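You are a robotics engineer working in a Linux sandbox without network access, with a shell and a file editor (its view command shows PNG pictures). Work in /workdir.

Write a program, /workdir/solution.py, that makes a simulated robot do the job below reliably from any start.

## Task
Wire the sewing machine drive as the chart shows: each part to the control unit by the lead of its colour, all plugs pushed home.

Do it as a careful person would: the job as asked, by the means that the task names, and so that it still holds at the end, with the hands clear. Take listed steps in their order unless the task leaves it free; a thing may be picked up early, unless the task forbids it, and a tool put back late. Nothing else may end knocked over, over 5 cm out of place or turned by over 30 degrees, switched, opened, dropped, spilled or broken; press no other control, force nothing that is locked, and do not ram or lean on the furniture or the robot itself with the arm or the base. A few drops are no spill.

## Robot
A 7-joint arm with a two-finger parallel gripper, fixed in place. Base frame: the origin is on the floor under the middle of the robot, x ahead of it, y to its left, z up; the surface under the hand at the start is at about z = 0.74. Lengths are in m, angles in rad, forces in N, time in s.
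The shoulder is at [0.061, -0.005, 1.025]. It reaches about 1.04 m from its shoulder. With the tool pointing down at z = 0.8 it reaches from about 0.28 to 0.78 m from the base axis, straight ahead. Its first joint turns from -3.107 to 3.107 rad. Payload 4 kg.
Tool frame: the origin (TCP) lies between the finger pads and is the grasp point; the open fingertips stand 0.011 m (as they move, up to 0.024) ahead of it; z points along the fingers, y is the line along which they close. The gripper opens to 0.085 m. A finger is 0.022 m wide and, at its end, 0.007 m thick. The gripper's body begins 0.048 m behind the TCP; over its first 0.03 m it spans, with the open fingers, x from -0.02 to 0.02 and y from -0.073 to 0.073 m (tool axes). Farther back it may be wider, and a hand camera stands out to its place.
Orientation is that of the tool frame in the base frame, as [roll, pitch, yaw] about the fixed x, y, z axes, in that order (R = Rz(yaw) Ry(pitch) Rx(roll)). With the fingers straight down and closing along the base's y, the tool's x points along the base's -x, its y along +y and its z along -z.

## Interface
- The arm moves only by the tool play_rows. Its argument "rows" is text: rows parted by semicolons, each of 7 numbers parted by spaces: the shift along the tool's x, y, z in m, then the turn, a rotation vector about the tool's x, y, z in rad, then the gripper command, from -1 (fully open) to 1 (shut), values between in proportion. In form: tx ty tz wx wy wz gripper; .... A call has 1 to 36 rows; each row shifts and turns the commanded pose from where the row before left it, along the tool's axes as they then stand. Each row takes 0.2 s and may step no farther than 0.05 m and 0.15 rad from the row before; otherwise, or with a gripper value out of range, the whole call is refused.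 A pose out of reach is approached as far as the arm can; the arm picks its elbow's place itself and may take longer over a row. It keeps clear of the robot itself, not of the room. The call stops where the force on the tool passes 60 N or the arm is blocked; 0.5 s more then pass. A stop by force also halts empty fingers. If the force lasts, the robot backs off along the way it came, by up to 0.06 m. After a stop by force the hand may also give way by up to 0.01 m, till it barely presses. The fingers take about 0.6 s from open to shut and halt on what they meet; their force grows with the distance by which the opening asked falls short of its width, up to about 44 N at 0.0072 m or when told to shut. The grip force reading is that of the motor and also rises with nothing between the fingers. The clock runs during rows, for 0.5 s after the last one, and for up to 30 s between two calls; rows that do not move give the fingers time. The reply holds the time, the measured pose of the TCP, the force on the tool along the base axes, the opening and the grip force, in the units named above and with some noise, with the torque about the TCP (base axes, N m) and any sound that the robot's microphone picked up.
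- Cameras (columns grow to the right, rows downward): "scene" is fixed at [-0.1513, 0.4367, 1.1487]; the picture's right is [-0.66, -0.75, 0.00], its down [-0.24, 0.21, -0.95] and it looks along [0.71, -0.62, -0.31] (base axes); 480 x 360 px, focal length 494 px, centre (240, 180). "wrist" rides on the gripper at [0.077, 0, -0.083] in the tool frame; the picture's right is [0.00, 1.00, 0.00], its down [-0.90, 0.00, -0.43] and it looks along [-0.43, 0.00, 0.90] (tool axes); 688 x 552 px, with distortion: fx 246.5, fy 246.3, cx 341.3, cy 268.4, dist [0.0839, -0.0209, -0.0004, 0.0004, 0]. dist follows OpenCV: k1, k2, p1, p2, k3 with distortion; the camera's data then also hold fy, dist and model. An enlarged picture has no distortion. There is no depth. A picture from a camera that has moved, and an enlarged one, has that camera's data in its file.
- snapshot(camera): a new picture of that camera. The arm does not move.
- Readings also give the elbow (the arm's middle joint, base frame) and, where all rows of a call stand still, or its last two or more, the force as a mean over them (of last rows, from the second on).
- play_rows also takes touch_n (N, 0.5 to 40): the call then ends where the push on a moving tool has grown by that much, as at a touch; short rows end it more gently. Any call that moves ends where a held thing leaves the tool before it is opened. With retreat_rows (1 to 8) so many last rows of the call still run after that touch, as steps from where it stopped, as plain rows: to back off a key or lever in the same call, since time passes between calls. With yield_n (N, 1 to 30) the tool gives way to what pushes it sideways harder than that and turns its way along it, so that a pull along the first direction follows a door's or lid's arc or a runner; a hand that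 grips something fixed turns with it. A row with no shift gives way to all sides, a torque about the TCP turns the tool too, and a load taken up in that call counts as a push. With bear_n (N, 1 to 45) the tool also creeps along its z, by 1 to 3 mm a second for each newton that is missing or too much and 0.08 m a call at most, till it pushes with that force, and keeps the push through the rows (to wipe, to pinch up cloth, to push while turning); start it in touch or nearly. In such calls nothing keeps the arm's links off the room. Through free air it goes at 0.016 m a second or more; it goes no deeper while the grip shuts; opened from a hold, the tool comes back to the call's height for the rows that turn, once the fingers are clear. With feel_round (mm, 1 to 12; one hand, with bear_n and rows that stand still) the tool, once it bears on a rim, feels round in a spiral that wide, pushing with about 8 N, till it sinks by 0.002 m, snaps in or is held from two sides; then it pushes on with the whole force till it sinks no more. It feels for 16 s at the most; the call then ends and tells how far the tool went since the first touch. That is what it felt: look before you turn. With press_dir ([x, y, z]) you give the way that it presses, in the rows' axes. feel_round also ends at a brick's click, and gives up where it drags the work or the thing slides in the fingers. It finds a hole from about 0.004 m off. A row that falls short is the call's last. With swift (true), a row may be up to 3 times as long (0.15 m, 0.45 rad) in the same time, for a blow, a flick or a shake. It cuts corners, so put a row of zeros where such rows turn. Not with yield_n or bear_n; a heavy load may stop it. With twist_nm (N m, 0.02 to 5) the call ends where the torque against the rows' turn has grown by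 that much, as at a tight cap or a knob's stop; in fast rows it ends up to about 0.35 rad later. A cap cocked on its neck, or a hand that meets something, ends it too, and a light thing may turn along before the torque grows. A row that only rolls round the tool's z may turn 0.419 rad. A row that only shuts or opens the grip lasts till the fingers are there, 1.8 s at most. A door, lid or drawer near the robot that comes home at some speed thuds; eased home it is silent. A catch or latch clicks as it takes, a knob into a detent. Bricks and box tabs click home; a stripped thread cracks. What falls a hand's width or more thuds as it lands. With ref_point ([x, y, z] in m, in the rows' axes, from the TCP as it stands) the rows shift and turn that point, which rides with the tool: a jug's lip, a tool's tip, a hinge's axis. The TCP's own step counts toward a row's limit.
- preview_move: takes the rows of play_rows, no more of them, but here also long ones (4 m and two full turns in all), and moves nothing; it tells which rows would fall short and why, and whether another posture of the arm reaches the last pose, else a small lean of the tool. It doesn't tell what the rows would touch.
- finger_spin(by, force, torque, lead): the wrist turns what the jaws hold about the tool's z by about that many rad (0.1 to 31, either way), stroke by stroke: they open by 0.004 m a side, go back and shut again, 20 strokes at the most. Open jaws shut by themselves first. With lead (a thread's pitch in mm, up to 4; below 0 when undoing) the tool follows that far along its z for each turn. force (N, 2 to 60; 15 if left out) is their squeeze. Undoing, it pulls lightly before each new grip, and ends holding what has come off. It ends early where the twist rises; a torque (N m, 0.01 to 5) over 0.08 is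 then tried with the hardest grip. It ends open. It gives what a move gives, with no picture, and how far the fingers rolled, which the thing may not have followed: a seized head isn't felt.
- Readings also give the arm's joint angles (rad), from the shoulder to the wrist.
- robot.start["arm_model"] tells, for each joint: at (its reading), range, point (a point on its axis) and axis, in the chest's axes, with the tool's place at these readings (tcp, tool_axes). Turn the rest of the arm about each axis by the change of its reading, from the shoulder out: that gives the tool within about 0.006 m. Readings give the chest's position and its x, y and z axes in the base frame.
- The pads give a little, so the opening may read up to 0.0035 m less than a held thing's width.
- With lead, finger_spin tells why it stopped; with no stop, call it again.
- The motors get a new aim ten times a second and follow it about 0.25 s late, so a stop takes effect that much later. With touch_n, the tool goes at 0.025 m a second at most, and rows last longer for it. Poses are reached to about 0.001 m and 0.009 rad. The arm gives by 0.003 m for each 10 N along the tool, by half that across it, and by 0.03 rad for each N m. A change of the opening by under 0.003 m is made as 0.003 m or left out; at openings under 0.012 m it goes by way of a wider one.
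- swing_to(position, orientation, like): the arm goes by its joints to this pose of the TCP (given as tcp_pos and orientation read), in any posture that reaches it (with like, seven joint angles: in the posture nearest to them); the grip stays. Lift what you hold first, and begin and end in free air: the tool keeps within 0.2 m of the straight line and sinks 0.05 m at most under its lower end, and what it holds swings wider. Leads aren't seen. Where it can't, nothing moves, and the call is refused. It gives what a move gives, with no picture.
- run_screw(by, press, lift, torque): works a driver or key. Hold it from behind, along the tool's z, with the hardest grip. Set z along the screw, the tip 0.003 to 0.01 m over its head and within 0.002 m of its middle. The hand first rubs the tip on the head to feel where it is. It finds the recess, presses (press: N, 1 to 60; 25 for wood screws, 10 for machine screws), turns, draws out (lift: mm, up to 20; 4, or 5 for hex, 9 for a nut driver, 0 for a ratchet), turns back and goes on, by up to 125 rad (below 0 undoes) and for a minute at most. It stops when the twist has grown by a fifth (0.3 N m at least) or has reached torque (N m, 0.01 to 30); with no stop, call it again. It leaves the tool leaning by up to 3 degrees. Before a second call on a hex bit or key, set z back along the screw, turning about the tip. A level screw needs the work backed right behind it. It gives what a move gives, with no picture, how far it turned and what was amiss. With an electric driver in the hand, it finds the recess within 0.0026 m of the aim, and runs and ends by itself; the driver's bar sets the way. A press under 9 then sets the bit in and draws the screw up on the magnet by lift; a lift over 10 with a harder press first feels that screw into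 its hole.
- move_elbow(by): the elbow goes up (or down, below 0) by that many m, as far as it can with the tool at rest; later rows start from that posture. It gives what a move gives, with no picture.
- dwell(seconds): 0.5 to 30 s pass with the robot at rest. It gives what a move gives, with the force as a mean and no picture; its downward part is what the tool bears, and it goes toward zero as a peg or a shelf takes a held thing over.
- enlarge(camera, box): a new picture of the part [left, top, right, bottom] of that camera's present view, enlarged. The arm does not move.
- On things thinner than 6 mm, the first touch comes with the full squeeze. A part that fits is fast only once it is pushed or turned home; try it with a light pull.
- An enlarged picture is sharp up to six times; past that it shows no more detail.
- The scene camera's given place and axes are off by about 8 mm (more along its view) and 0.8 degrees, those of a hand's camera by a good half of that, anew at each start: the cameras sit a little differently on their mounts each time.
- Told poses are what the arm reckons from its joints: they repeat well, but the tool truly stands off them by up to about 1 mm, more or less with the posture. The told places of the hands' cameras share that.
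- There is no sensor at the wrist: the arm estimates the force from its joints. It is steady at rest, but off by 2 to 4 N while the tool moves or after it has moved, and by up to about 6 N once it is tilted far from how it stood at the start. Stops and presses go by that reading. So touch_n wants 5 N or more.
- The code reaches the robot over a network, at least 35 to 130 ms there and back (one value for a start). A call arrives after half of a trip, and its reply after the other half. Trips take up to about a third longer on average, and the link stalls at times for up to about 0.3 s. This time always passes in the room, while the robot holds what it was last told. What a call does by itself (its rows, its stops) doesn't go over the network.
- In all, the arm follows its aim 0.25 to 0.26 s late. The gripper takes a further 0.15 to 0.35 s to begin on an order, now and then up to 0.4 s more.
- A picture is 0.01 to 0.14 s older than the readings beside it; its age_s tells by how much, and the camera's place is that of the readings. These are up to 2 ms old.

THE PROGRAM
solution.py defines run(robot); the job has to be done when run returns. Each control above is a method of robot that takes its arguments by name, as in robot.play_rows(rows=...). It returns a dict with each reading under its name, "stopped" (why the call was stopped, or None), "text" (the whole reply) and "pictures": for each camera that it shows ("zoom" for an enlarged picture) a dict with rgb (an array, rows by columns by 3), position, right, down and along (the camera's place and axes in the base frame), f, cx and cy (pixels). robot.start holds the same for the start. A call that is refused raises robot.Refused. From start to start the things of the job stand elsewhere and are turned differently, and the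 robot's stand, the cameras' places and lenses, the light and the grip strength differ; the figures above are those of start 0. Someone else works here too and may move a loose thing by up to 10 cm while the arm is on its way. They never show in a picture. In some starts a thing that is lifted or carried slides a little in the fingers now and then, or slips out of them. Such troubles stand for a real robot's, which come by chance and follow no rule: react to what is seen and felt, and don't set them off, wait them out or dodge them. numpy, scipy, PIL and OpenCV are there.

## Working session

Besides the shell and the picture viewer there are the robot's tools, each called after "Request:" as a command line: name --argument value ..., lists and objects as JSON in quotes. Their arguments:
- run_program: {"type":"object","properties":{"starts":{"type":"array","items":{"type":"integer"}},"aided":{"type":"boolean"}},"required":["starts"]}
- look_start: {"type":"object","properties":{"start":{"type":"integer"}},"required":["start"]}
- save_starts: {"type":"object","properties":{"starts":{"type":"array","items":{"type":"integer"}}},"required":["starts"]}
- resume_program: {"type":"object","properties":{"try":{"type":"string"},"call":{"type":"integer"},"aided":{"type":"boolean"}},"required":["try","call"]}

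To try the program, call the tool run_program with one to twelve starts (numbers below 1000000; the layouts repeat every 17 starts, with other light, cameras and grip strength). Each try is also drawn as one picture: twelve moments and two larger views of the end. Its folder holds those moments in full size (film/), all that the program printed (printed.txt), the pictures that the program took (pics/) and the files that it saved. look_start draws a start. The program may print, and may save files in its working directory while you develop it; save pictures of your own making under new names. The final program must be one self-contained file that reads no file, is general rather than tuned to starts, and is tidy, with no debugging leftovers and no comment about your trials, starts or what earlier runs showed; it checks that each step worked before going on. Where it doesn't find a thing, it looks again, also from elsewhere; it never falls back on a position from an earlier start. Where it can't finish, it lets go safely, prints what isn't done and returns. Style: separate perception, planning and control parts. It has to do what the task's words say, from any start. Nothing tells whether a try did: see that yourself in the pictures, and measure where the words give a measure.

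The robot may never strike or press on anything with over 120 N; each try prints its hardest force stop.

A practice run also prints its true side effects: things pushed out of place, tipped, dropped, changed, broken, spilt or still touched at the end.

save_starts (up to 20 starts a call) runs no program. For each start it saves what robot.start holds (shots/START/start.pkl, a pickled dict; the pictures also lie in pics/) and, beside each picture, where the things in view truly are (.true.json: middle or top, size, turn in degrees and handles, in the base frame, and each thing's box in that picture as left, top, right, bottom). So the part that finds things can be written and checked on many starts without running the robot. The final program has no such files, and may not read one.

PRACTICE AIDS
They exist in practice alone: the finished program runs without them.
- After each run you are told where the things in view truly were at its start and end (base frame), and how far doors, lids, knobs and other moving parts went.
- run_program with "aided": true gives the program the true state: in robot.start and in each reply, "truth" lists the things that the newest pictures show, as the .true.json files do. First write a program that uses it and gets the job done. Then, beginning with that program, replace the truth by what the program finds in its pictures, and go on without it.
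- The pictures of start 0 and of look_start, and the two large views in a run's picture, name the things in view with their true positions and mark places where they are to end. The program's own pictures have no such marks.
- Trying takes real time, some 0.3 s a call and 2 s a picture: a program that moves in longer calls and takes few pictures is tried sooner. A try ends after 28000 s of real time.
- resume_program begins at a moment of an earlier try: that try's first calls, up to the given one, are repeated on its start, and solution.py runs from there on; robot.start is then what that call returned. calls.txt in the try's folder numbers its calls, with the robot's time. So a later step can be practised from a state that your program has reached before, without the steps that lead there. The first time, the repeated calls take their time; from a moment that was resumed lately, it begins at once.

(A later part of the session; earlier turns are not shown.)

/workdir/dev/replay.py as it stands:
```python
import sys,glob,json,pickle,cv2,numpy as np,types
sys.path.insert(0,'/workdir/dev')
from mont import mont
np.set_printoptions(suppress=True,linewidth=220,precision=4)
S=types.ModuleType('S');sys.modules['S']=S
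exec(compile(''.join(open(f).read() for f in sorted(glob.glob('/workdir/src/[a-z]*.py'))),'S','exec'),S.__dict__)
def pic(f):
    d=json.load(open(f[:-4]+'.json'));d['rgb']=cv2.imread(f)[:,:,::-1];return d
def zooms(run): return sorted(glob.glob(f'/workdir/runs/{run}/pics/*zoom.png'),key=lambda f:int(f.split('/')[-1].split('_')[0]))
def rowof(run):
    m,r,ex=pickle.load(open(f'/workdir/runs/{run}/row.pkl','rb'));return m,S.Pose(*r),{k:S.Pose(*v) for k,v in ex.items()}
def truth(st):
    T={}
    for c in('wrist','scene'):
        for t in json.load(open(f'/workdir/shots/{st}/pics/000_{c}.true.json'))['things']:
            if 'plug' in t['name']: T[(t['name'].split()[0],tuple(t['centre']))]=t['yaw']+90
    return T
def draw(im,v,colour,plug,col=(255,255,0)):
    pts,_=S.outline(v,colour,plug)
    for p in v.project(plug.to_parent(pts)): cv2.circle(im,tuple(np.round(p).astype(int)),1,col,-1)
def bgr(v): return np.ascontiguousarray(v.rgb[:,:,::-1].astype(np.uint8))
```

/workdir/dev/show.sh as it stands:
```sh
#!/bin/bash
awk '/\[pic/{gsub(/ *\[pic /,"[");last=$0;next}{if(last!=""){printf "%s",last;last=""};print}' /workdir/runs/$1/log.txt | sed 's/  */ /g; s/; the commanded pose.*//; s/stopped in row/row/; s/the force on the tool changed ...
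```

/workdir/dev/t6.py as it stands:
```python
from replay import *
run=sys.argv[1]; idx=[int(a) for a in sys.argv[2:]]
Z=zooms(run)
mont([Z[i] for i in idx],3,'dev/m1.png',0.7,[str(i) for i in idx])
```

```bash
cd /workdir && for r in 020_start0 020_start13 020_start4; do echo == $r; dev/show.sh $r | grep -v -E "held 0.[5-9]|gap 0 0.[5-9]| push |measure|survey" | cut -c1-130; done
```

```text
== 020_start0
[21]mount [ 0.006 -0.0027 0.0079 0.0025 -0.0004 -0.0007] 10 sockets
 order green red white blue yellow {}
STEP ('green', 'unit')
 grasp cost 2 direct True open 26 [0. 0. 0.] down [-0. -1. 2.] [-0.2 -0.2 -0.1]
 feel [ 1.1 -0. 2. ] [-10. -2. 3.] SNAP
 pushed [ 1.1 -0. 2. ] [-0. -1. 0.] SNAP
 RESULT ('green', 'unit') True 0.1
 order green red white blue yellow {}
STEP ('green', 'part')
 grasp cost 110 direct False open 23 [0. 0. 0.] down [ 1. -1. 2.] [ 0.3 0. -0.1]
 put down at [-168. -187. 6.] -92
 stop: out of reach [-1.866, 1.246, -0.881, 2.532, -3.065, 0.81, -0.14]
 order green red white blue yellow {}
STEP ('green', 'part')
 grasp cost 20 direct True open 26 [-9. 0. 0.] down [ 1. -2. -2.] [-0.7 0.3 -0.2]
 feel [1.4 0.3 0.8] [-9. 0. 3.] SNAP
 pushed [1.5 0.3 0.8] [-1. -0. 0.] SNAP
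 RESULT ('green', 'part') True 0.2
 order red white blue yellow {'white': {'green'}}
STEP ('red', 'part')
 grasp cost 133 direct False open 23 [5. 0. 0.] down [0. 0. 2.] [-0.5 -0.3 0.1]
 put down at [-100. -91. 6.] 92
 order red white blue yellow {'white': {'green'}}
STEP ('red', 'part')
 grasp cost 131 direct True open 23 [0. 0. 0.] down [ 0. -0. 6.] [-0.3 -1.1 2.6]
 feel [-3.7 1.2 0.5] [-7. -1. -0.] 
 pushed [0.7 1. 0.7] [-11. 2. -10.] SNAP
 RESULT ('red', 'part') True -0.1
 order red white blue yellow {'white': {'green'}}
STEP ('red', 'unit')
 grasp cost 0 direct True open 23 [0. 0. 0.] down [ 1. -2. -0.] [-0.8 -0. 0.7]
 feel [ 1.8 -0.2 2.2] [-10. 0. 2.] SNAP
 pushed [ 1.8 -0.2 2.2] [-0. 1. -1.] SNAP
 RESULT ('red', 'unit') True 0.3
 order white blue yellow {'white': {'green'}}
STEP ('white', 'part')
[65] SETBACK no way to grip the cable
 order white blue yellow {'white': {'green'}}
STEP ('white', 'unit')
[71] SETBACK no way to grip the cable
 order white blue yellow {'white': {'green'}}
STEP ('white', 'unit')
 grasp cost 19 direct True open 23 [0. 0. 0.] down [-0. 2. 1.] [ 0.1 0.2 -0.1]
 low carry
[77] held 0.46 [0.9 0.31 0.56 0.13] slide 1.0 side 0.0 pitch -1
 feel [1.9 0.1 1.3] [-9. 1. 3.] SNAP
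 pushed [1.9 0.1 1.3] [-2. 2. 0.] SNAP
 RESULT ('white', 'unit') True 0.4
 order white blue yellow {'green': {'white'}, 'white': {'green'}}
STEP ('white', 'part')
 grasp cost 94 direct True open 23 [0. 0. 0.] down [1. 1. 1.] [ 0.3 0.1 -0.3]
 low carry
 stop: row 15: touch
 SETBACK row 15: touch
 put down at [ -99. -177. 6.] -41
 order white blue yellow {'green': {'white'}, 'yellow': {'white'}, 'white': {'green', 'yellow'}, 'red': {'yellow'}}
STEP ('white', 'part')
 grasp cost 10 direct True open 23 [-6. 0. 0.] down [ 0. -1. 1.] [-0.2 0.8 -0.1]
 low carry
[89] held 0.47 [0.73 0.58 0.66 0.04] slide -0.2 side -0.2 pitch -5
 feel [ 1. -0.8 1.2] [-9. 1. 2.] SNAP
 pushed [ 1. -0.8 1.2] [-0. 0. 0.] SNAP
 RESULT ('white', 'part') True 0.6
 order blue yellow {'yellow': {'white'}, 'white': {'green', 'red', 'yellow'}, 'red': {'white', 'yellow'}}
STEP ('blue', 'part')
 grasp cost 37 direct True open 23 [-3. 0. -0.] down [ 0. -2. -0.] [-0.2 0.1 0.4]
 feel [0.3 0.2 0.9] [-8. -1. 0.] SNAP
 pushed [0.3 0.1 0.9] [ 0. -2. -2.] SNAP
 RESULT ('blue', 'part') True 0.3
 order blue yellow {'green': {'blue'}, 'yellow': {'white'}, 'white': {'green', 'yellow'}, 'red': {'white', 'yellow'}}
STEP ('blue', 'unit')
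 grasp cost 0 direct True open 23 [0. 0. 0.] down [ 1. -1. 2.] [-0.5 0.3 0.4]
 feel [ 1.8 -0.3 0.7] [-9. -1. 2.] SNAP
 pushed [ 1.8 -0.3 0.7] [-2. -1. -1.] SNAP
 RESULT ('blue', 'unit') True -0.1
 order yellow {'green': {'blue'}, 'yellow': {'white'}, 'white': {'green', 'yellow'}, 'red': {'white', 'yellow'}}
STEP ('yellow', 'part')
 grasp cost 0 direct True open 26 [0. 0. 0.] down [-0. -1. 2.] [-0.6 -0.4 -0.1]
 low carry
 feel [-3.8 -0.2 3.3] [-11. -0. 3.] 
 stop: row 3: the arm was blocked
 pushed [-1.3 -0.3 3.2] [-2. 1. -1.] 
 behind 0.008 [ 3.9 -0.7 -2.8] [-2. 3. 0.]
 RESULT ('yellow', 'part') True 1.0
 order yellow {'green': {'blue'}, 'yellow': {'white'}, 'white': {'green', 'yellow'}, 'red': {'white', 'yellow'}}
STEP ('yellow', 'unit')
 grasp cost 172 direct True open 22 [0. 0. 0.] down [ 0. -0. 3.] [ 0.3 -0.8 0.7]
 slide -0.03
 low carry
 feel [-1. 0.1 2.2] [-10. 1. 3.] SNAP
 pushed [-1. 0.1 2.2] [-2. 0. 0.] SNAP
 RESULT ('yellow', 'unit') True 0.5
 INSPECT ('white', 'part') 1.0 0.6
 INSPECT ('red', 'part') 0.4 -0.1
 INSPECT ('yellow', 'part') 0.9 1.0
 INSPECT ('red', 'unit') 1.3 0.3
 stop: row 3: the arm was blocked
 behind 0.0004 [3.7 0.2 5.9] [-6. 2. 4.]
 RESULT ('red', 'unit') False 1.4
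 INSPECT ('white', 'unit') 0.9 0.4
 INSPECT ('yellow', 'unit') 0.3 0.5
 INSPECT ('blue', 'unit') 0.1 -0.1
 INSPECT ('green', 'unit') 1.1 0.1
 behind 0.0084 [ 4.5 0.5 -2.9] [-3. -2. -1.]
 RESULT ('green', 'unit') False 0.5
 INSPECT ('blue', 'part') 0.7 0.3
 INSPECT ('green', 'part') 0.6 0.2
== 020_start13
[21]mount [ 0.0009 0.0005 0.0074 -0.0031 -0.0056 0.0059] 10 sockets
 order green white blue red yellow {'blue': {'green'}}
STEP ('green', 'unit')
 grasp cost 15 direct True open 26 [-3. 0. -0.] down [-1. -3. -2.] [ 0.4 -0.8 0.1]
 feel [-3.4 -0.9 2.5] [-8. -0. 2.] 
 pushed [ 1.5 -0.6 1.6] [-2. -0. 1.] SNAP
 RESULT ('green', 'unit') True 0.3
 order green white blue red yellow {'blue': {'green'}, 'red': {'green'}}
STEP ('green', 'part')
 grasp cost 89 direct True open 22 [-9. -0. -0.] down [-1. -0. 1.] [0.1 0.2 0.2]
 feel [2. 0.8 0.9] [-9. 1. 1.] SNAP
 pushed [2.1 0.9 0.9] [-3. 0. -1.] SNAP
 RESULT ('green', 'part') True 0.0
 order white blue red yellow {'white': {'green'}}
STEP ('white', 'unit')
 grasp cost 148 direct False open 23 [0. 0. 0.] down [-0. 2. -0.] [0.8 0.1 0.4]
 put down at [-149. 200. 6.] -58
 order white blue red yellow {'green': {'white'}, 'white': {'green'}}
STEP ('white', 'unit')
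 grasp cost 0 direct True open 23 [0. 0. 0.] down [0. 1. 2.] [ 0.3 -0.6 -0.8]
 slide 0.04
 low carry
 feel [-2.1 -1.1 -0.2] [-8. 1. 0.] 
 pushed [ 0.1 -1.1 -0.1] [-7. -3. 4.] SNAP
 RESULT ('white', 'unit') True 0.5
 order white blue red yellow {'green': {'white'}, 'yellow': {'white'}, 'white': {'red', 'yellow'}, 'red': {'white'}}
STEP ('white', 'part')
 grasp cost 73 direct True open 19 [-9. 0. 0.] down [1. 1. 2.] [0.1 0.4 0.4]
[53] held 0.46 [0.73 0.41 0.64 0.09] slide -0.1 side 0.0 pitch 0
 feel [2.1 0.4 5. ] [-9. -0. 0.] SNAP
 pushed [2.1 0.4 5. ] [-2. 1. -1.] SNAP
 RESULT ('white', 'part') True 0.4
 order blue red yellow {'red': {'white'}}
STEP ('blue', 'unit')
 grasp cost 0 direct True open 23 [0. 0. 0.] down [ 2. 0. -0.] [-0.1 0.4 0. ]
 feel [ 0.9 -0.1 0.7] [-8. -1. 2.] SNAP
 pushed [ 0.9 -0.1 0.7] [-0. -0. -1.] SNAP
 RESULT ('blue', 'unit') True -0.4
 order blue red yellow {'red': {'white'}}
STEP ('blue', 'part')
 grasp cost 38 direct True open 23 [-9. -0. 0.] down [0. 1. 0.] [0.4 0.5 0.2]
 feel [-2.5 0.1 1.9] [-10. -1. 2.] 
 pushed [1.8 0.2 1. ] [-1. 1. -1.] SNAP
 RESULT ('blue', 'part') True 0.4
 order red yellow {'green': {'blue'}, 'yellow': {'blue'}, 'red': {'white'}}
STEP ('red', 'part')
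 grasp cost 19 direct True open 23 [0. 0. 0.] down [-0. 0. 1.] [-0.2 0.4 0.1]
 low carry
 feel [ 2.3 -0.7 1.4] [-7. 1. 2.] SNAP
 pushed [ 2.3 -0.8 1.4] [1. 2. 0.] SNAP
 RESULT ('red', 'part') True -0.0
 order red yellow {'green': {'blue'}, 'yellow': {'blue'}}
STEP ('red', 'unit')
 grasp cost 0 direct True open 23 [0. 0. 0.] down [-0. -1. 2.] [-0.1 0.1 -0.4]
 feel [0.4 0. 1. ] [-10. 1. 2.] SNAP
 pushed [ 0.5 -0. 1. ] [-3. 1. 3.] SNAP
 RESULT ('red', 'unit') True 0.5
 order yellow {'green': {'blue'}, 'yellow': {'blue'}, 'white': {'red'}}
STEP ('yellow', 'unit')
 grasp cost 0 direct True open 26 [0. 0. 0.] down [ 1. 1. -1.] [ 0.4 -0.4 -0.2]
 low carry
[88] held 0.49 [0.82 0.57 0.81 0.01] slide -4.0 side -0.5 pitch -4
 feel [-3.3 0.8 -5.7] [-11. 0. 1.] 
 stop: row 3: the arm was blocked (hand on something outside)
 pushed [ 0. 0.8 -5.6] [-2. -0. 4.] 
[89] gap 0 0.0 [0. 0. 0.]
 gap 0.005 0.12 [-7.3 0.1 -0. ]
 gap 0.01 0.13 [-7.3 -0.4 -0. ]
 RESULT ('yellow', 'unit') False None
 SETBACK the plug isn't in its socket
 order yellow {'green': {'blue'}, 'blue': {'yellow'}, 'yellow': {'blue'}, 'white': {'red'}}
STEP ('yellow', 'unit')
 grasp cost 129 direct False open 26 [0. 0. 0.] down [ 2. -2. 0.] [ 0. -0.7 -0.6]
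 put down at [-100. -5. 6.] -42
 order yellow {'green': {'blue'}, 'yellow': {'blue'}, 'white': {'red'}}
STEP ('yellow', 'part')
 grasp cost 0 direct True open 26 [0. 0. 0.] down [-1. 0. 1.] [0.1 0.4 0.2]
 low carry
 feel [-2.8 0. 0.7] [-8. 2. 2.] 
 stop: row 3: the arm was blocked
 pushed [0.3 0. 1. ] [-3. 1. 0.] 
[101] gap 0 0.48 [-1.5 -0.2 0.4]
 stop: row 3: the arm was blocked
 behind 0.0085 [ 1.3 -1.7 -1.1] [-6. -2. 3.]
[102] gap 0 0.49 [-1.8 -0.8 0.2]
 RESULT ('yellow', 'part') False 1.8
 order yellow {'green': {'blue'}, 'white': {'red', 'yellow'}, 'red': {'yellow'}}
STEP ('yellow', 'unit')
 grasp cost 0 direct True open 26 [0. 0. 0.] down [-1. -1. -0.] [-0.4 0.9 -0. ]
 feel [0.8 0.3 1.7] [-8. -0. 2.] SNAP
 pushed [0.8 0.3 1.7] [ 0. -1. -0.] SNAP
 RESULT ('yellow', 'unit') True 0.3
 INSPECT ('white', 'part') 0.7 0.4
 INSPECT ('red', 'part') 0.0 -0.0
[112] gap 0 0.49 [-1.8 -0.5 0.3]
 INSPECT ('yellow', 'part') 1.8 1.8
 INSPECT ('red', 'unit') 0.5 0.5
 INSPECT ('white', 'unit') 1.2 0.5
 stop: row 3: the arm was blocked
 behind 0.0078 [3. 0.5 1.4] [-1. 2. -0.]
 RESULT ('white', 'unit') False 1.2
 INSPECT ('yellow', 'unit') 0.7 0.3
 INSPECT ('blue', 'unit') 0.3 -0.4
 stop: row 3: the arm was blocked
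 behind 0.0089 [ 5.9 0.3 -0.5] [-3. 2. 2.]
 RESULT ('blue', 'unit') False 0.2
 INSPECT ('green', 'unit') 0.3 0.3
 INSPECT ('blue', 'part') 0.5 0.4
 INSPECT ('green', 'part') 0.4 0.0
== 020_start4
[21]mount [ 0.0019 -0.001 -0.0019 0.0001 -0.0031 -0.0013] 10 sockets
 order green white blue red yellow {'red': {'green'}}
STEP ('green', 'unit')
[27] grasp cost 33 direct False open 18 [0. 0. 0.] down [ 2. 1. -1.] [ 0.2 -1.1 -0.3]
 put down at [-134. -297. 6.] 92
 order green white blue red yellow {'red': {'green'}}
STEP ('green', 'unit')
 grasp cost 124 direct True open 22 [0. 0. 0.] down [ 0. -1. 4.] [ 1.1 -1. 2.9]
 feel [1.5 0.3 0.9] [-9. -1. 2.] SNAP
 pushed [1.6 0.4 0.9] [ 1. -0. 2.] SNAP
 RESULT ('green', 'unit') True 0.5
 order green white blue red yellow {'white': {'green'}, 'red': {'green'}}
STEP ('green', 'part')
 grasp cost 1 direct True open 26 [0. 0. 0.] down [ 1. -0. -0.] [0.2 0.5 0.2]
 feel [-2.6 0.5 1.2] [-10. -4. 2.] 
 pushed [2.1 0.8 0.1] [-3. -2. -1.] SNAP
 RESULT ('green', 'part') True 0.3
 order white blue red yellow {'white': {'green'}}
STEP ('white', 'unit')
 grasp cost 145 direct False open 23 [10. -0. 0.] down [ 2. -0. -2.] [ 0.1 -0.2 -0.3]
 slide 0.04
 put down at [-137. 28. 6.] -76
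 order white blue red yellow {'white': {'green'}}
STEP ('white', 'unit')
 grasp cost 0 direct True open 23 [0. 0. 0.] down [1. 1. 1.] [-0.3 -0.9 0.4]
 low carry
[52] held 0.47 [0.65 0.49 0.63 0.16] slide 0.6 side 0.2 pitch 1
 feel [-0.7 -0.7 4.2] [-12. 1. 3.] 
 stop: row 3: the arm was blocked
 pushed [ 2. -0.5 5.8] [ 0. 0. -1.] 
 stop: row 3: the arm was blocked
 behind 0.0072 [ 3.4 -2.5 -7.8] [-6. 0. 5.]
 RESULT ('white', 'unit') False 6.0
 order white blue red yellow {}
STEP ('white', 'part')
 grasp cost 10 direct True open 19 [0. 0. 0.] down [-0. 1. -0.] [ 0.1 0.3 -0. ]
 feel [ 0.9 -0.5 1.2] [-10. 1. 1.] SNAP
 pushed [ 0.9 -0.5 1.2] [-2. -1. 2.] SNAP
 RESULT ('white', 'part') True 0.5
 order blue red yellow {'white': {'red'}, 'red': {'white'}}
STEP ('blue', 'part')
 grasp cost 0 direct True open 23 [0. 0. 0.] down [-2. 2. 0.] [0.4 0.1 0.7]
 feel [0.7 0.3 0.7] [-10. -0. 0.] SNAP
 pushed [0.7 0.3 0.7] [-1. -0. -0.] SNAP
 RESULT ('blue', 'part') True 1.3
 order blue red yellow {'green': {'blue'}, 'yellow': {'blue'}, 'white': {'red'}, 'red': {'white'}}
STEP ('blue', 'unit')
 grasp cost 0 direct True open 23 [0. 0. 0.] down [ 1. -0. 0.] [-0.3 0.6 -0.1]
 feel [1.4 0.2 0.7] [-8. -0. 2.] SNAP
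 pushed [1.4 0.2 0.7] [-2. -1. -0.] SNAP
 RESULT ('blue', 'unit') True 0.2
 order red yellow {'green': {'blue'}, 'blue': {'yellow'}, 'yellow': {'blue'}, 'red': {'white'}}
STEP ('red', 'part')
 grasp cost 81 direct True open 19 [0. 0. 0.] down [-0. -1. 1.] [-0.9 0.2 -0.2]
 low carry
 feel [ 2.8 -1.8 1.4] [-13. -0. -1.] 
 stop: row 3: the arm was blocked
 pushed [ 6.3 -1.8 1.4] [-2. -1. -3.] 
 behind 0.0075 [ 1.6 -1.1 -2.3] [-2. 1. 2.]
 RESULT ('red', 'part') True -0.0
 order red yellow {'green': {'blue'}, 'blue': {'yellow'}, 'yellow': {'blue'}, 'red': {'white'}}
STEP ('red', 'unit')
 grasp cost 0 direct True open 23 [0. 0. 0.] down [ 2. -4. -0.] [-0.2 0.2 -0.1]
 low carry
 feel [ 1.9 -0.7 2.4] [-12. 3. 3.] 
 stop: row 3: the arm was blocked
 pushed [ 5. -0.2 2.8] [0. 4. 1.] SNAP
 RESULT ('red', 'unit') True 1.3
 order yellow {'green': {'blue'}, 'blue': {'yellow'}, 'yellow': {'blue'}, 'white': {'red'}, 'red': {'white'}}
STEP ('yellow', 'part')
 grasp cost 0 direct True open 26 [0. 0. 0.] down [ 1. -2. 1.] [-0.3 -0. 0.3]
 low carry
 feel [-2.6 -0.4 1.5] [-8. -0. 2.] 
 stop: row 3: the arm was blocked
 pushed [ 0.6 -0.4 1.4] [-3. -2. 0.] 
[97] gap 0 0.48 [-1.6 -0.3 0.4]
 stop: row 3: the arm was blocked
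 behind 0.0084 [ 1.7 -0.9 0.3] [-5. 0. 4.]
[98] gap 0 0.48 [-1.8 -0.4 0.4]
 RESULT ('yellow', 'part') False 1.8
 order yellow {'green': {'blue'}, 'white': {'yellow', 'red'}, 'red': {'yellow', 'white'}}
STEP ('yellow', 'unit')
 grasp cost 0 direct True open 26 [0. 0. 0.] down [-0. 0. -0.] [-0.3 0.9 -0.1]
 feel [-3. -0.5 2. ] [-10. -1. 2.] 
 stop: row 3: the arm was blocked
 pushed [ 1.3 -0.5 2. ] [-2. -2. 1.] 
 behind 0.0081 [ 2.7 -0.8 -3.3] [-1. 2. -0.]
 RESULT ('yellow', 'unit') True 1.0
 INSPECT ('white', 'part') 1.2 0.5
 stop: row 3: the arm was blocked
 behind 0.0072 [ 1.7 -0.5 1.7] [-4. 1. -1.]
 RESULT ('white', 'part') False 0.7
 INSPECT ('red', 'part') -0.1 -0.0
[111] gap 0 0.48 [-1.5 0.2 0.4]
 INSPECT ('yellow', 'part') 1.5 1.8
 INSPECT ('red', 'unit') 1.8 1.3
 INSPECT ('white', 'unit') 6.3 6.0
 stop: row 3: the held thing left the tool
 behind 0.0 [3.3 0.2 1.3] [-2. 1. -2.]
 RESULT ('white', 'unit') False 7.9
 INSPECT ('yellow', 'unit') 0.8 1.0
 INSPECT ('blue', 'unit') 0.4 0.2
 INSPECT ('green', 'unit') 0.6 0.5
 INSPECT ('blue', 'part') 1.6 1.3
 INSPECT ('green', 'part') 0.3 0.3
```

```bash
cd /workdir && for r in 020_start0 020_start13 020_start4; do echo == $r; awk '/STEP/{p=($0~/yellow., .part/)} /INSPECT/{p=0} p' runs/$r/log.txt | grep -v -E "survey|map|order|measure" | sed 's/  */ /g' | cut -c1-170 | tr '\n' '|' ; echo; done; echo; awk '/STEP/{p=($0~/white., .unit|red/)} /INSPECT/{p=0} p' runs/020_start4/log.txt | grep -v -E "survey|map|order|measure" | sed 's/  */ /g' | cut -c1-170 | tr '\n' '|'
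```

```text
== 020_start0
STEP ('yellow', 'part')| [pic 108]| [pic 109]| grasp cost 0 direct True open 26 [0. 0. 0.] down [-0. -1. 2.] [-0.6 -0.4 -0.1]| low carry| [pic 110]| held 0.65 [0.69 0.72 0.81 0.48] slide -1.7 side 0.2 pitch 2| feel [-3.8 -0.2 3.3] [-11. -0. 3.] | push 0.0 10 3 0| push 0.0 17 4 0| push 0.3 21 6 0| push 1.0 27 5 0| push 1.3 28 7 0| push 1.5 28 5 0| push 1.9 29 4 0| push 2.1 28 5 0| pushed [-1.3 -0.3 3.2] [-2. 1. -1.] | [pic 111]| gap 0 0.54 [-1.7 -0.4 0.4]| push 0.0 5 0 0| push 0.2 12 2 0| push 4.0 13 4 1| push 4.2 18 2 1| behind 0.008 [ 3.9 -0.7 -2.8] [-2. 3. 0.]| [pic 112]| gap 0 0.69 [-1. -0.5 0.5]| RESULT ('yellow', 'part') True 1.0| [pic 113]| [pic 114]| [pic 115]|
== 020_start13
STEP ('yellow', 'part')| [pic 98]| [pic 99]| grasp cost 0 direct True open 26 [0. 0. 0.] down [-1. 0. 1.] [0.1 0.4 0.2]| low carry| [pic 100]| held 0.69 [0.9 0.84 0.8 0.28] slide 0.6 side 0.0 pitch 1| feel [-2.8 0. 0.7] [-8. 2. 2.] | push 0.1 9 2 0| push 0.3 16 4 0| push 0.5 22 6 0| push 0.9 28 6 0| push 1.3 28 7 0| push 1.7 28 6 0| push 2.1 28 5 0| push 2.2 28 4 0| push 2.6 29 4 0| pushed [0.3 0. 1. ] [-3. 1. 0.] | [pic 101]| gap 0 0.48 [-1.5 -0.2 0.4]| push 0.1 10 0 0| push 0.4 14 1 0| push 0.9 21 2 0| push 1.4 25 3 0| push 1.7 25 5 0| push 2.0 26 5 0| push 2.2 26 5 0| push 2.5 28 4 0| behind 0.0085 [ 1.3 -1.7 -1.1] [-6. -2. 3.]| [pic 102]| gap 0 0.49 [-1.8 -0.8 0.2]| RESULT ('yellow', 'part') False 1.8| [pic 103]| [pic 104]| [pic 105]|
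== 020_start4
STEP ('yellow', 'part')| [pic 94]| [pic 95]| grasp cost 0 direct True open 26 [0. 0. 0.] down [ 1. -2. 1.] [-0.3 -0. 0.3]| low carry| [pic 96]| held 0.69 [0.86 0.89 0.79 0.28] slide 0.7 side 0.5 pitch 2| feel [-2.6 -0.4 1.5] [-8. -0. 2.] | push 0.1 7 2 0| push 0.2 17 2 0| push 0.6 25 6 0| push 1.2 27 8 0| push 1.5 27 7 0| push 1.8 28 6 0| push 2.0 28 5 0| push 2.4 27 3 0| push 2.9 28 3 0| pushed [ 0.6 -0.4 1.4] [-3. -2. 0.] | [pic 97]| gap 0 0.48 [-1.6 -0.3 0.4]| push 0.0 7 0 0| push 0.4 15 4 0| push 0.6 22 6 0| push 0.8 27 7 0| push 1.1 26 6 0| push 1.4 26 6 0| push 1.6 26 4 0| push 1.9 27 4 0| behind 0.0084 [ 1.7 -0.9 0.3] [-5. 0. 4.]| [pic 98]| gap 0 0.48 [-1.8 -0.4 0.4]| RESULT ('yellow', 'part') False 1.8| [pic 99]| [pic 100]| [pic 101]|

STEP ('white', 'unit')| [pic 45]| [pic 46]| grasp cost 145 direct False open 23 [10. -0. 0.] down [ 2. -0. -2.] [ 0.1 -0.2 -0.3]| slide 0.04| put down at [-137. 28. 6.] -76| [pic 47]| [pic 48]| [pic 49]|STEP ('white', 'unit')| [pic 50]| [pic 51]| grasp cost 0 direct True open 23 [0. 0. 0.] down [1. 1. 1.] [-0.3 -0.9 0.4]| low carry| [pic 52]| held 0.47 [0.65 0.49 0.63 0.16] slide 0.6 side 0.2 pitch 1| feel [-0.7 -0.7 4.2] [-12. 1. 3.] | push 0.1 10 3 0| push 0.4 19 5 0| push 0.6 28 7 0| push 0.9 33 6 0| push 1.2 32 6 0| push 1.4 31 6 0| push 1.7 33 6 0| push 1.9 32 7 0| push 2.5 32 5 0| pushed [ 2. -0.5 5.8] [ 0. 0. -1.] | [pic 53]| gap 0 0.89 [-5.8 -0.2 0.5]| push 0.2 10 1 0| push 0.5 16 2 0| push 1.0 24 1 0| push 1.9 29 3 0| push 2.1 36 3 0| push 2.7 35 2 0| push 3.5 37 3 0| push 3.8 35 3 0| push 4.5 37 4 0| behind 0.0072 [ 3.4 -2.5 -7.8] [-6. 0. 5.]| [pic 54]| gap 0 0.95 [-6. -0.8 0.2]| RESULT ('white', 'unit') False 6.0| [pic 55]| [pic 56]| [pic 57]|STEP ('red', 'part')| [pic 79]| [pic 80]| grasp cost 81 direct True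 open 19 [0. 0. 0.] down [-0. -1. 1.] [-0.9 0.2 -0.2]| low carry| [pic 81]| held 0.75 [0.81 0.91 0.84 0.49] slide 0.8 side 0.5 pitch 1| feel [ 2.8 -1.8 1.4] [-13. -0. -1.] | push 0.1 10 1 0| push 0.3 19 3 0| push 0.7 27 5 0| push 0.9 29 9 0| push 1.4 30 6 0| push 1.7 29 4 0| push 2.2 30 1 0| push 2.7 31 1 0| push 3.1 30 2 0| pushed [ 6.3 -1.8 1.4] [-2. -1. -3.] | [pic 82]| gap 0 0.6 [-1. -0.6 0. ]| push 0.0 8 1 0| push 0.3 14 2 0| push 2.1 18 2 1| push 2.3 25 5 1| behind 0.0075 [ 1.6 -1.1 -2.3] [-2. 1. 2.]| [pic 83]| gap 0 0.56 [ 0. -0.6 -0.1]| RESULT ('red', 'part') True -0.0| [pic 84]| [pic 85]| [pic 86]|STEP ('red', 'unit')| [pic 87]| [pic 88]| grasp cost 0 direct True open 23 [0. 0. 0.] down [ 2. -4. -0.] [-0.2 0.2 -0.1]| low carry| [pic 89]| held 0.74 [0.86 0.92 0.85 0.41] slide 0.7 side 0.5 pitch 3| feel [ 1.9 -0.7 2.4] [-12. 3. 3.] | push 0.0 9 4 0| push 0.1 16 4 0| push 0.4 23 6 0| push 0.9 28 7 0| push 1.2 28 7 0| push 1.5 27 5 0| push 1.9 28 5 0| push 2.2 27 4 0| push 2.4 27 5 0| pushed [ 5. -0.2 2.8] [0. 4. 1.] SNAP| [pic 90]| gap 0 0.58 [-1.3 -0.2 0.1]| RESULT ('red', 'unit') True 1.3| [pic 91]| [pic 92]| [pic 93]|
```

```bash
cd /workdir && python dev/t6.py 020_start13 100 101 102 88 89 112 && cp dev/m1.png dev/m2.png && python dev/t6.py 020_start4 52 53 54 96 97 113
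```

```text
(no output)
```

View /workdir/dev/m2.png

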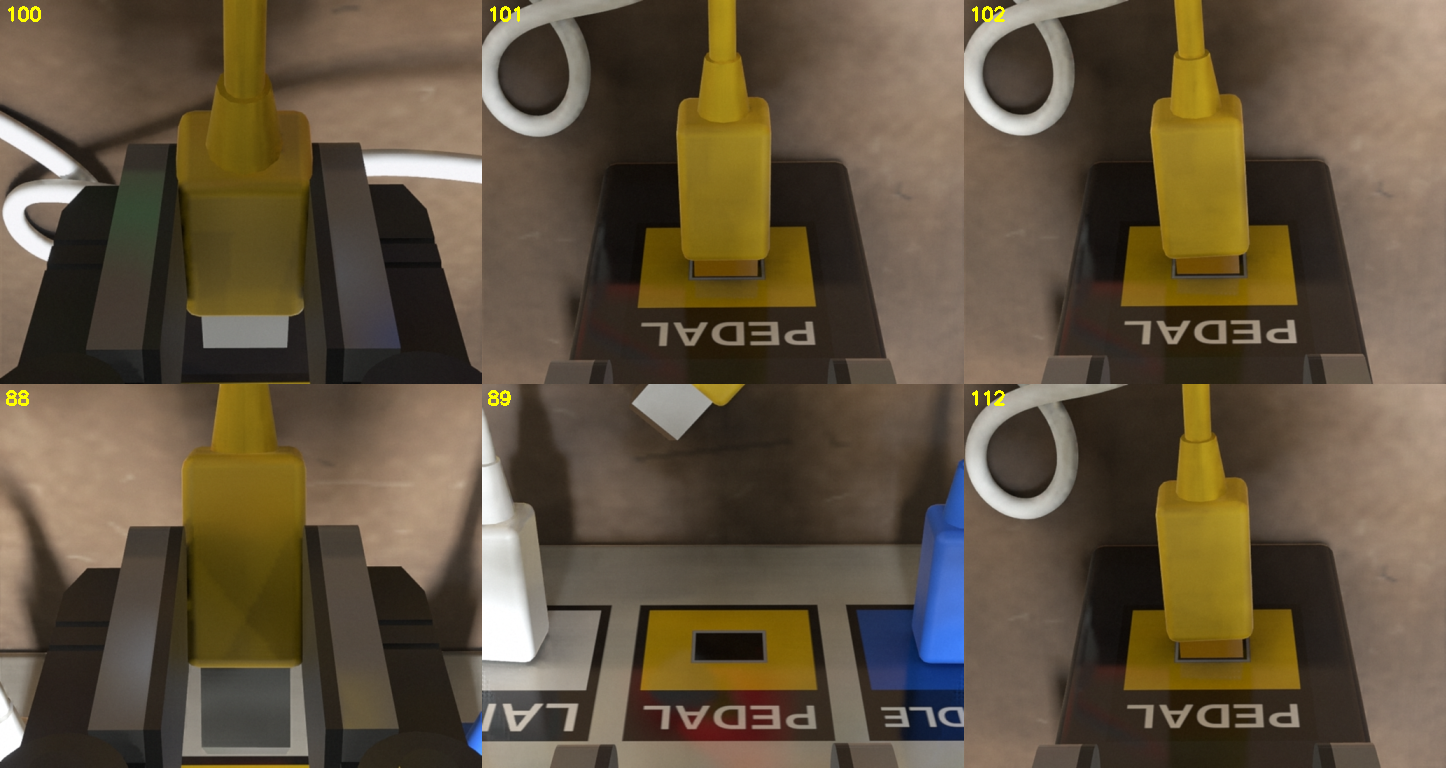

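View /workdir/dev/m1.png

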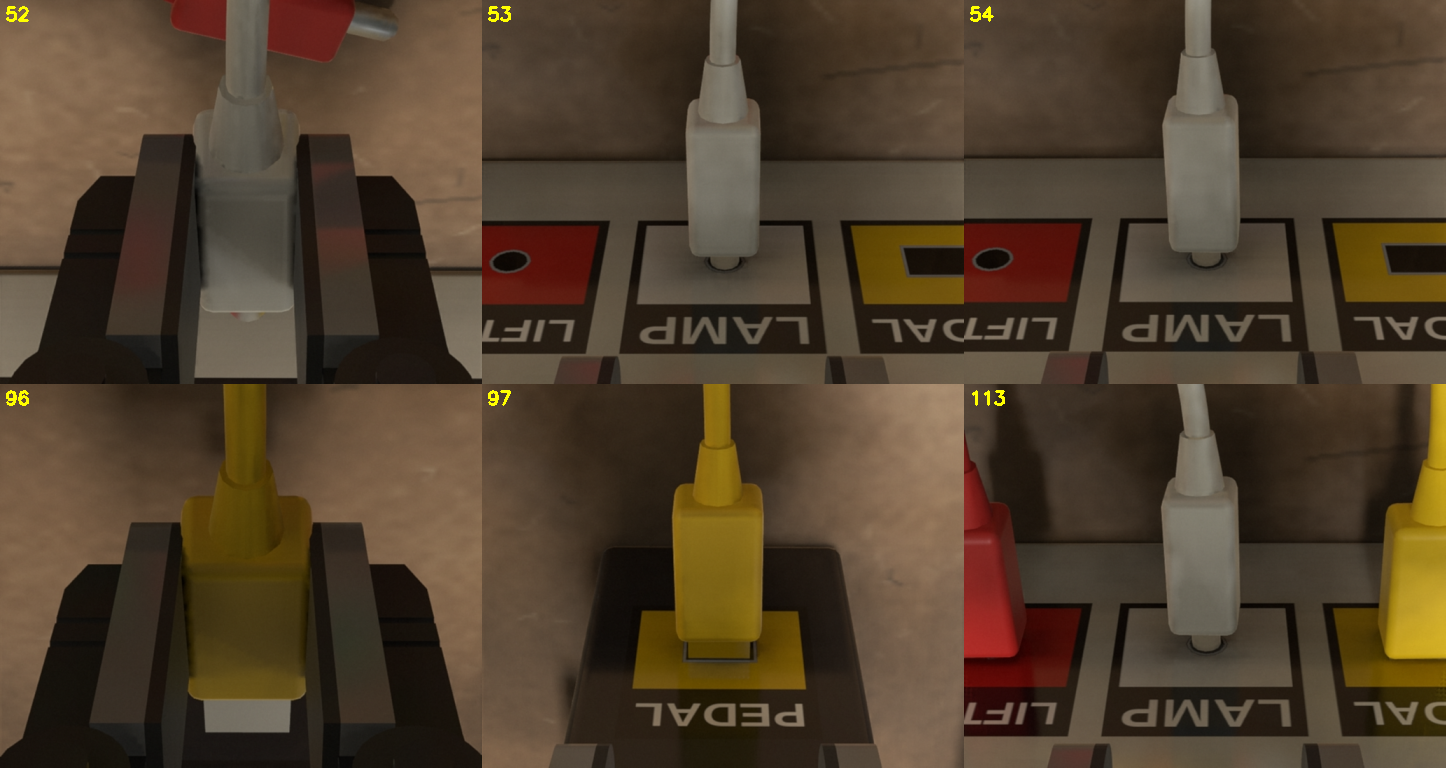

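```bash
cd /workdir && ls runs/020_start4 && head -c 1500 runs/020_start4/calls.txt; echo; sed -n '300,306p' runs/020_start4/calls.txt | cut -c1-300; cat dev/kin.py | head -60; grep -E "^(52|81|89|96) " runs/020_start4/joints.txt; grep -E "^(100) " runs/020_start13/joints.txt; grep -E "^(110) " runs/020_start0/joints.txt
```

```text
calls.txt
film
film.png
joints.txt
log.txt
map00.png
map01.png
map02.png
map03.png
map04.png
map05.png
map06.png
map07.png
map08.png
map09.png
map10.png
map11.png
map12.png
pics
printed.txt
row.pkl
solution.py
1 1.3 s play_rows
2 6.0 s swing_to
3 15.7 s swing_to
4 20.3 s swing_to
5 22.6 s play_rows
6 22.6 s enlarge
7 22.6 s enlarge
8 22.8 s preview_move
9 26.2 s play_rows
10 26.2 s enlarge
11 26.3 s preview_move
12 28.2 s play_rows
13 28.3 s enlarge
14 28.4 s preview_move
15 29.9 s play_rows
16 30.0 s enlarge
17 30.1 s preview_move
18 32.6 s play_rows
19 32.7 s enlarge
20 32.7 s preview_move
21 35.1 s play_rows
22 35.1 s enlarge
23 35.2 s preview_move
24 37.4 s play_rows
25 37.4 s enlarge
26 37.5 s preview_move
27 39.4 s play_rows
28 39.5 s enlarge
29 39.5 s preview_move
30 41.7 s play_rows
31 41.7 s enlarge
32 42.3 s preview_move
33 44.6 s play_rows
34 44.7 s enlarge
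35 44.8 s preview_move
36 48.3 s play_rows
37 48.4 s enlarge
38 50.5 s play_rows
39 50.6 s enlarge
40 52.4 s play_rows
41 52.4 s enlarge
42 54.2 s play_rows
43 54.2 s enlarge
44 56.0 s play_rows
45 56.0 s enlarge
46 57.6 s play_rows
47 57.6 s enlarge
48 59.2 s play_rows
49 59.3 s enlarge
50 60.8 s play_rows
51 60.9 s enlarge
52 62.5 s play_rows
53 62.5 s enlarge
54 64.3 s play_rows
55 64.3 s enlarge
56 66.3 s play_rows
57 66.3 s enlarge
58 67.9 s play_rows
59 70.5 s play_rows
60 70.5 s enlarge
61 73.7 s play_rows
62 73.7 s enlarge
63 77.1 s play_rows
64 77.1 s enlarge
65 79.4 s preview_move
66 83.8 s play_rows
67 83.8 s enlarge
68 84.0 s preview_move
69 86.1 s play_rows
70 86.2 s enlarge
71 86.7 s preview_move
72 88.6 s play_rows
73 88.7 s enlarge
74 88.8 s preview_move
75 91.4 s play_rows
76 92.4 s play_rows
77 93.3 
300 432.8 s enlarge
301 435.7 s play_rows
302 435.7 s enlarge
303 439.1 s play_rows
304 439.2 s enlarge
305 442.3 s play_rows
306 442.4 s enlarge
import pickle,numpy as np
from scipy.spatial.transform import Rotation as Rot
for st in [0,3,7]:
    s=pickle.load(open(f'shots/{st}/start.pkl','rb'));m=s['arm_model']
    at=np.array(m['at']);P=np.array(m['point']);A=np.array(m['axis']);A/=np.linalg.norm(A,axis=1)[:,None]
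    R=np.eye(3);t=np.zeros(3)
    print(st)
    for i in range(7):
        print((R@P[i]+t).round(4),(R@A[i]).round(4))
        Ri=Rot.from_rotvec(A[i]*(0-at[i])).as_matrix()
        t=t+R@(P[i]-Ri@P[i]);R=R@Ri
    print((R@np.array(m['tcp'])+t).round(4),(R@np.array(m['tool_axes']).T).round(3))
52 -0.108 1.051 -1.15 1.702 -1.904 -0.932 -0.672
81 -0.298 1.086 -0.935 1.271 -2.306 -0.939 0.138
89 -0.079 0.927 -0.89 1.649 -2.183 -0.747 -0.398
96 -0.208 0.984 -0.894 1.508 -2.265 -0.798 -0.127
100 -0.298 0.915 -0.881 1.669 -2.272 -0.712 -0.138
110 -1.26 0.88 -0.88 1.77 -2.299 -0.661 0.01
```

```bash
cd /workdir && cat > dev/kin2.py <<'EOF'
import pickle,numpy as np
from scipy.spatial.transform import Rotation as Rot
np.set_printoptions(suppress=True,precision=2,linewidth=200)
s=pickle.load(open('shots/0/start.pkl','rb'));m=s['arm_model']
at=np.array(m['at']);P=np.array(m['point']);A=np.array(m['axis']);A/=np.linalg.norm(A,axis=1)[:,None]
def fk(q):
    R=np.eye(3);t=np.zeros(3);ps=[];ax=[]
    for i in range(7):
        ps.append(R@P[i]+t);ax.append(R@A[i])
        Ri=Rot.from_rotvec(A[i]*(q[i]-at[i])).as_matrix()
        t=t+R@(P[i]-Ri@P[i]);R=R@Ri
    off=np.array([0,0,1.0246])
    return R@np.array(m['tcp'])+t+off,R@np.array(m['tool_axes']).T,np.array(ps)+off,np.array(ax)
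def torque(q,F):
    p,R,ps,ax=fk(q);c=p+0.021*R[:,2]
    return np.array([a@np.cross(c-o,F) for o,a in zip(ps,ax)])
if __name__=='__main__':
  print(m['range'])
  for name,q,F,yaw in [('white',[-0.108,1.051,-1.15,1.702,-1.904,-0.932,-0.672],32.5,45),('redp',[-0.298,1.086,-0.935,1.271,-2.306,-0.939,0.138],30,45),('redu',[-0.079,0.927,-0.89,1.649,-2.183,-0.747,-0.398],28,45),('yel4',[-0.208,0.984,-0.894,1.508,-2.265,-0.798,-0.127],28,45),('yel13',[-0.298,0.915,-0.881,1.669,-2.272,-0.712,-0.138],28,45),('yel0',[-1.26,0.88,-0.88,1.77,-2.299,-0.661,0.01],28,0)]:
    p,R,ps,ax=fk(q);w=R[:,2].copy();w[2]=0;w=-R[:,0].copy();w[2]=0;w/=np.linalg.norm(w)
    print(name,p,w,torque(q,F*w),'elbow',ps[3],'wrist',ps[5])
EOF
python dev/kin2.py
```

```text
[[-3.05433, 3.05433], [-2.19911, 2.19911], [-3.05433, 3.05433], [0.03491, 2.53073], [-3.05433, 3.05433], [-2.04204, 2.04204], [-3.05433, 3.05433]]
white [0.53 0.29 0.81] [0.71 0.71 0.  ] [  4.2   -4.7   -7.06 -12.91   5.19   8.13   0.  ] elbow [ 0.42 -0.05  1.24] wrist [0.47 0.23 1.11]
redp [0.7  0.13 0.82] [0.7  0.71 0.  ] [ 10.96  -3.16 -10.42  -7.1   -1.07   9.49   0.  ] elbow [ 0.41 -0.12  1.23] wrist [0.64 0.07 1.12]
redu [0.56 0.26 0.81] [0.71 0.71 0.  ] [  4.83  -4.2   -6.72 -11.94   2.36   8.25   0.  ] elbow [ 0.39 -0.03  1.28] wrist [0.51 0.21 1.11]
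yel4 [0.63 0.2  0.81] [0.71 0.71 0.  ] [ 7.38 -3.51 -8.49 -9.79  0.81  8.86  0.  ] elbow [ 0.4  -0.08  1.26] wrist [0.57 0.14 1.11]
yel13 [0.59 0.16 0.81] [0.71 0.7  0.  ] [  7.26  -3.08  -8.85 -10.47   0.82   8.85   0.  ] elbow [ 0.37 -0.1   1.29] wrist [0.54 0.1  1.11]
yel0 [ 0.48 -0.3   0.81] [1.   0.01 0.  ] [  8.6   -1.98 -10.25  -9.39  -0.05   8.95   0.  ] elbow [ 0.15 -0.31  1.3 ] wrist [ 0.4  -0.3   1.11]
```

```bash
cd /workdir && cat dev/x1.py | head -40; for r in 020_start0 020_start13 020_start4; do echo $r; awk '$4=="enlarge"{printf "%d:%d ", n++, $1}' runs/$r/calls.txt | tr ' ' '\n' | grep -E "^(52|53|54|81|88|96|97|100|101|110|111|66|65|64):" | tr '\n' ' '; echo; done; grep -n -E "pic 6[0-9]|STEP|RESULT" runs/020_start4/log.txt | sed -n '8,30p' | tr '\n' ' '
```

```text
def run(robot):
    arm = Arm(robot)
    arm.opening = 0.0
    h = np.radians(44.82)
    R = turn(UP * h)
    base = arm.pose
    tip = 0.013 if arm.width > 0.0145 else 0.010
    base = Pose(base.p + R @ [0.022, 0, 0], tool_axes(h, LEAN))   # tip at the face
    def arrive(p):
        for _ in range(3):
            arm.move(p, stride=0.01, rest=1)
            if np.linalg.norm(arm.pose.p - p.p) < 0.00025: break
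    def rel(): return (arm.pose.p - base.p) @ R * 1000
    for y, z in [(0,0),(0,1),(0,2),(0,3),(0,-1),(0,-2),(0,-3),(1,0),(2,0),(3,0),(-1,0),(-2,0),(-3,0)]:
        arrive(base.shifted(R @ [-0.004, y/1000, z/1000]))
        f0 = arm.force; s = rel()
        arm.move(arm.pose.shifted(R @ [0.011, 0, 0]), stride=0.004, rest=2)
        log((y, z), s.round(1), rel().round(1), ((arm.force - f0) @ R).round(1), "snap" in arm.reading["text"])
        arm.move(arm.pose.shifted(R @ [-0.012, 0, 0]), stride=0.004, rest=1)
    arrive(base.shifted(R @ [-0.002, 0.002, 0.0025]))
    f0 = arm.force
    d = arm.pose.R.T @ R[:, 0]
    arm.move(arm.pose, rest=2, bear_n=28, press_dir=d.tolist(), feel_round=4)
    log(rel().round(1), ((arm.force - f0) @ R).round(1), arm.reading["text"])
020_start0
52:199 53:201 54:203 64:241 65:244 66:248 81:301 88:333 96:373 97:384 100:390 101:393 110:437 111:455 
020_start13
52:193 53:201 54:210 64:244 65:247 66:250 81:321 88:349 96:397 97:399 100:414 101:434 110:483 111:485 
020_start4
52:196 53:216 54:236 64:274 65:277 66:280 81:351 88:394 96:442 97:462 100:485 101:487 110:559 111:561 
137:   RESULT ('white', 'unit') False 6.0 144:STEP ('white', 'part') 149:      [pic 60] 155:      [pic 61] 157:   RESULT ('white', 'part') True 0.5 158:      [pic 62] 159:      [pic 63] 160:      [pic 64] 164:STEP ('blue', 'part') 165:      [pic 65] 166:      [pic 66] 169:      [pic 67] 175:      [pic 68] 177:   RESULT ('blue', 'part') True 1.3 178:      [pic 69] 184:STEP ('blue', 'unit') 197:   RESULT ('blue', 'unit') True 0.2 204:STEP ('red', 'part') 234:   RESULT ('red', 'part') True -0.0 241:STEP ('red', 'unit') 264:   RESULT ('red', 'unit') True 1.3 271:STEP ('yellow', 'part') 306:   RESULT ('yellow', 'part') False 1.8 
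```

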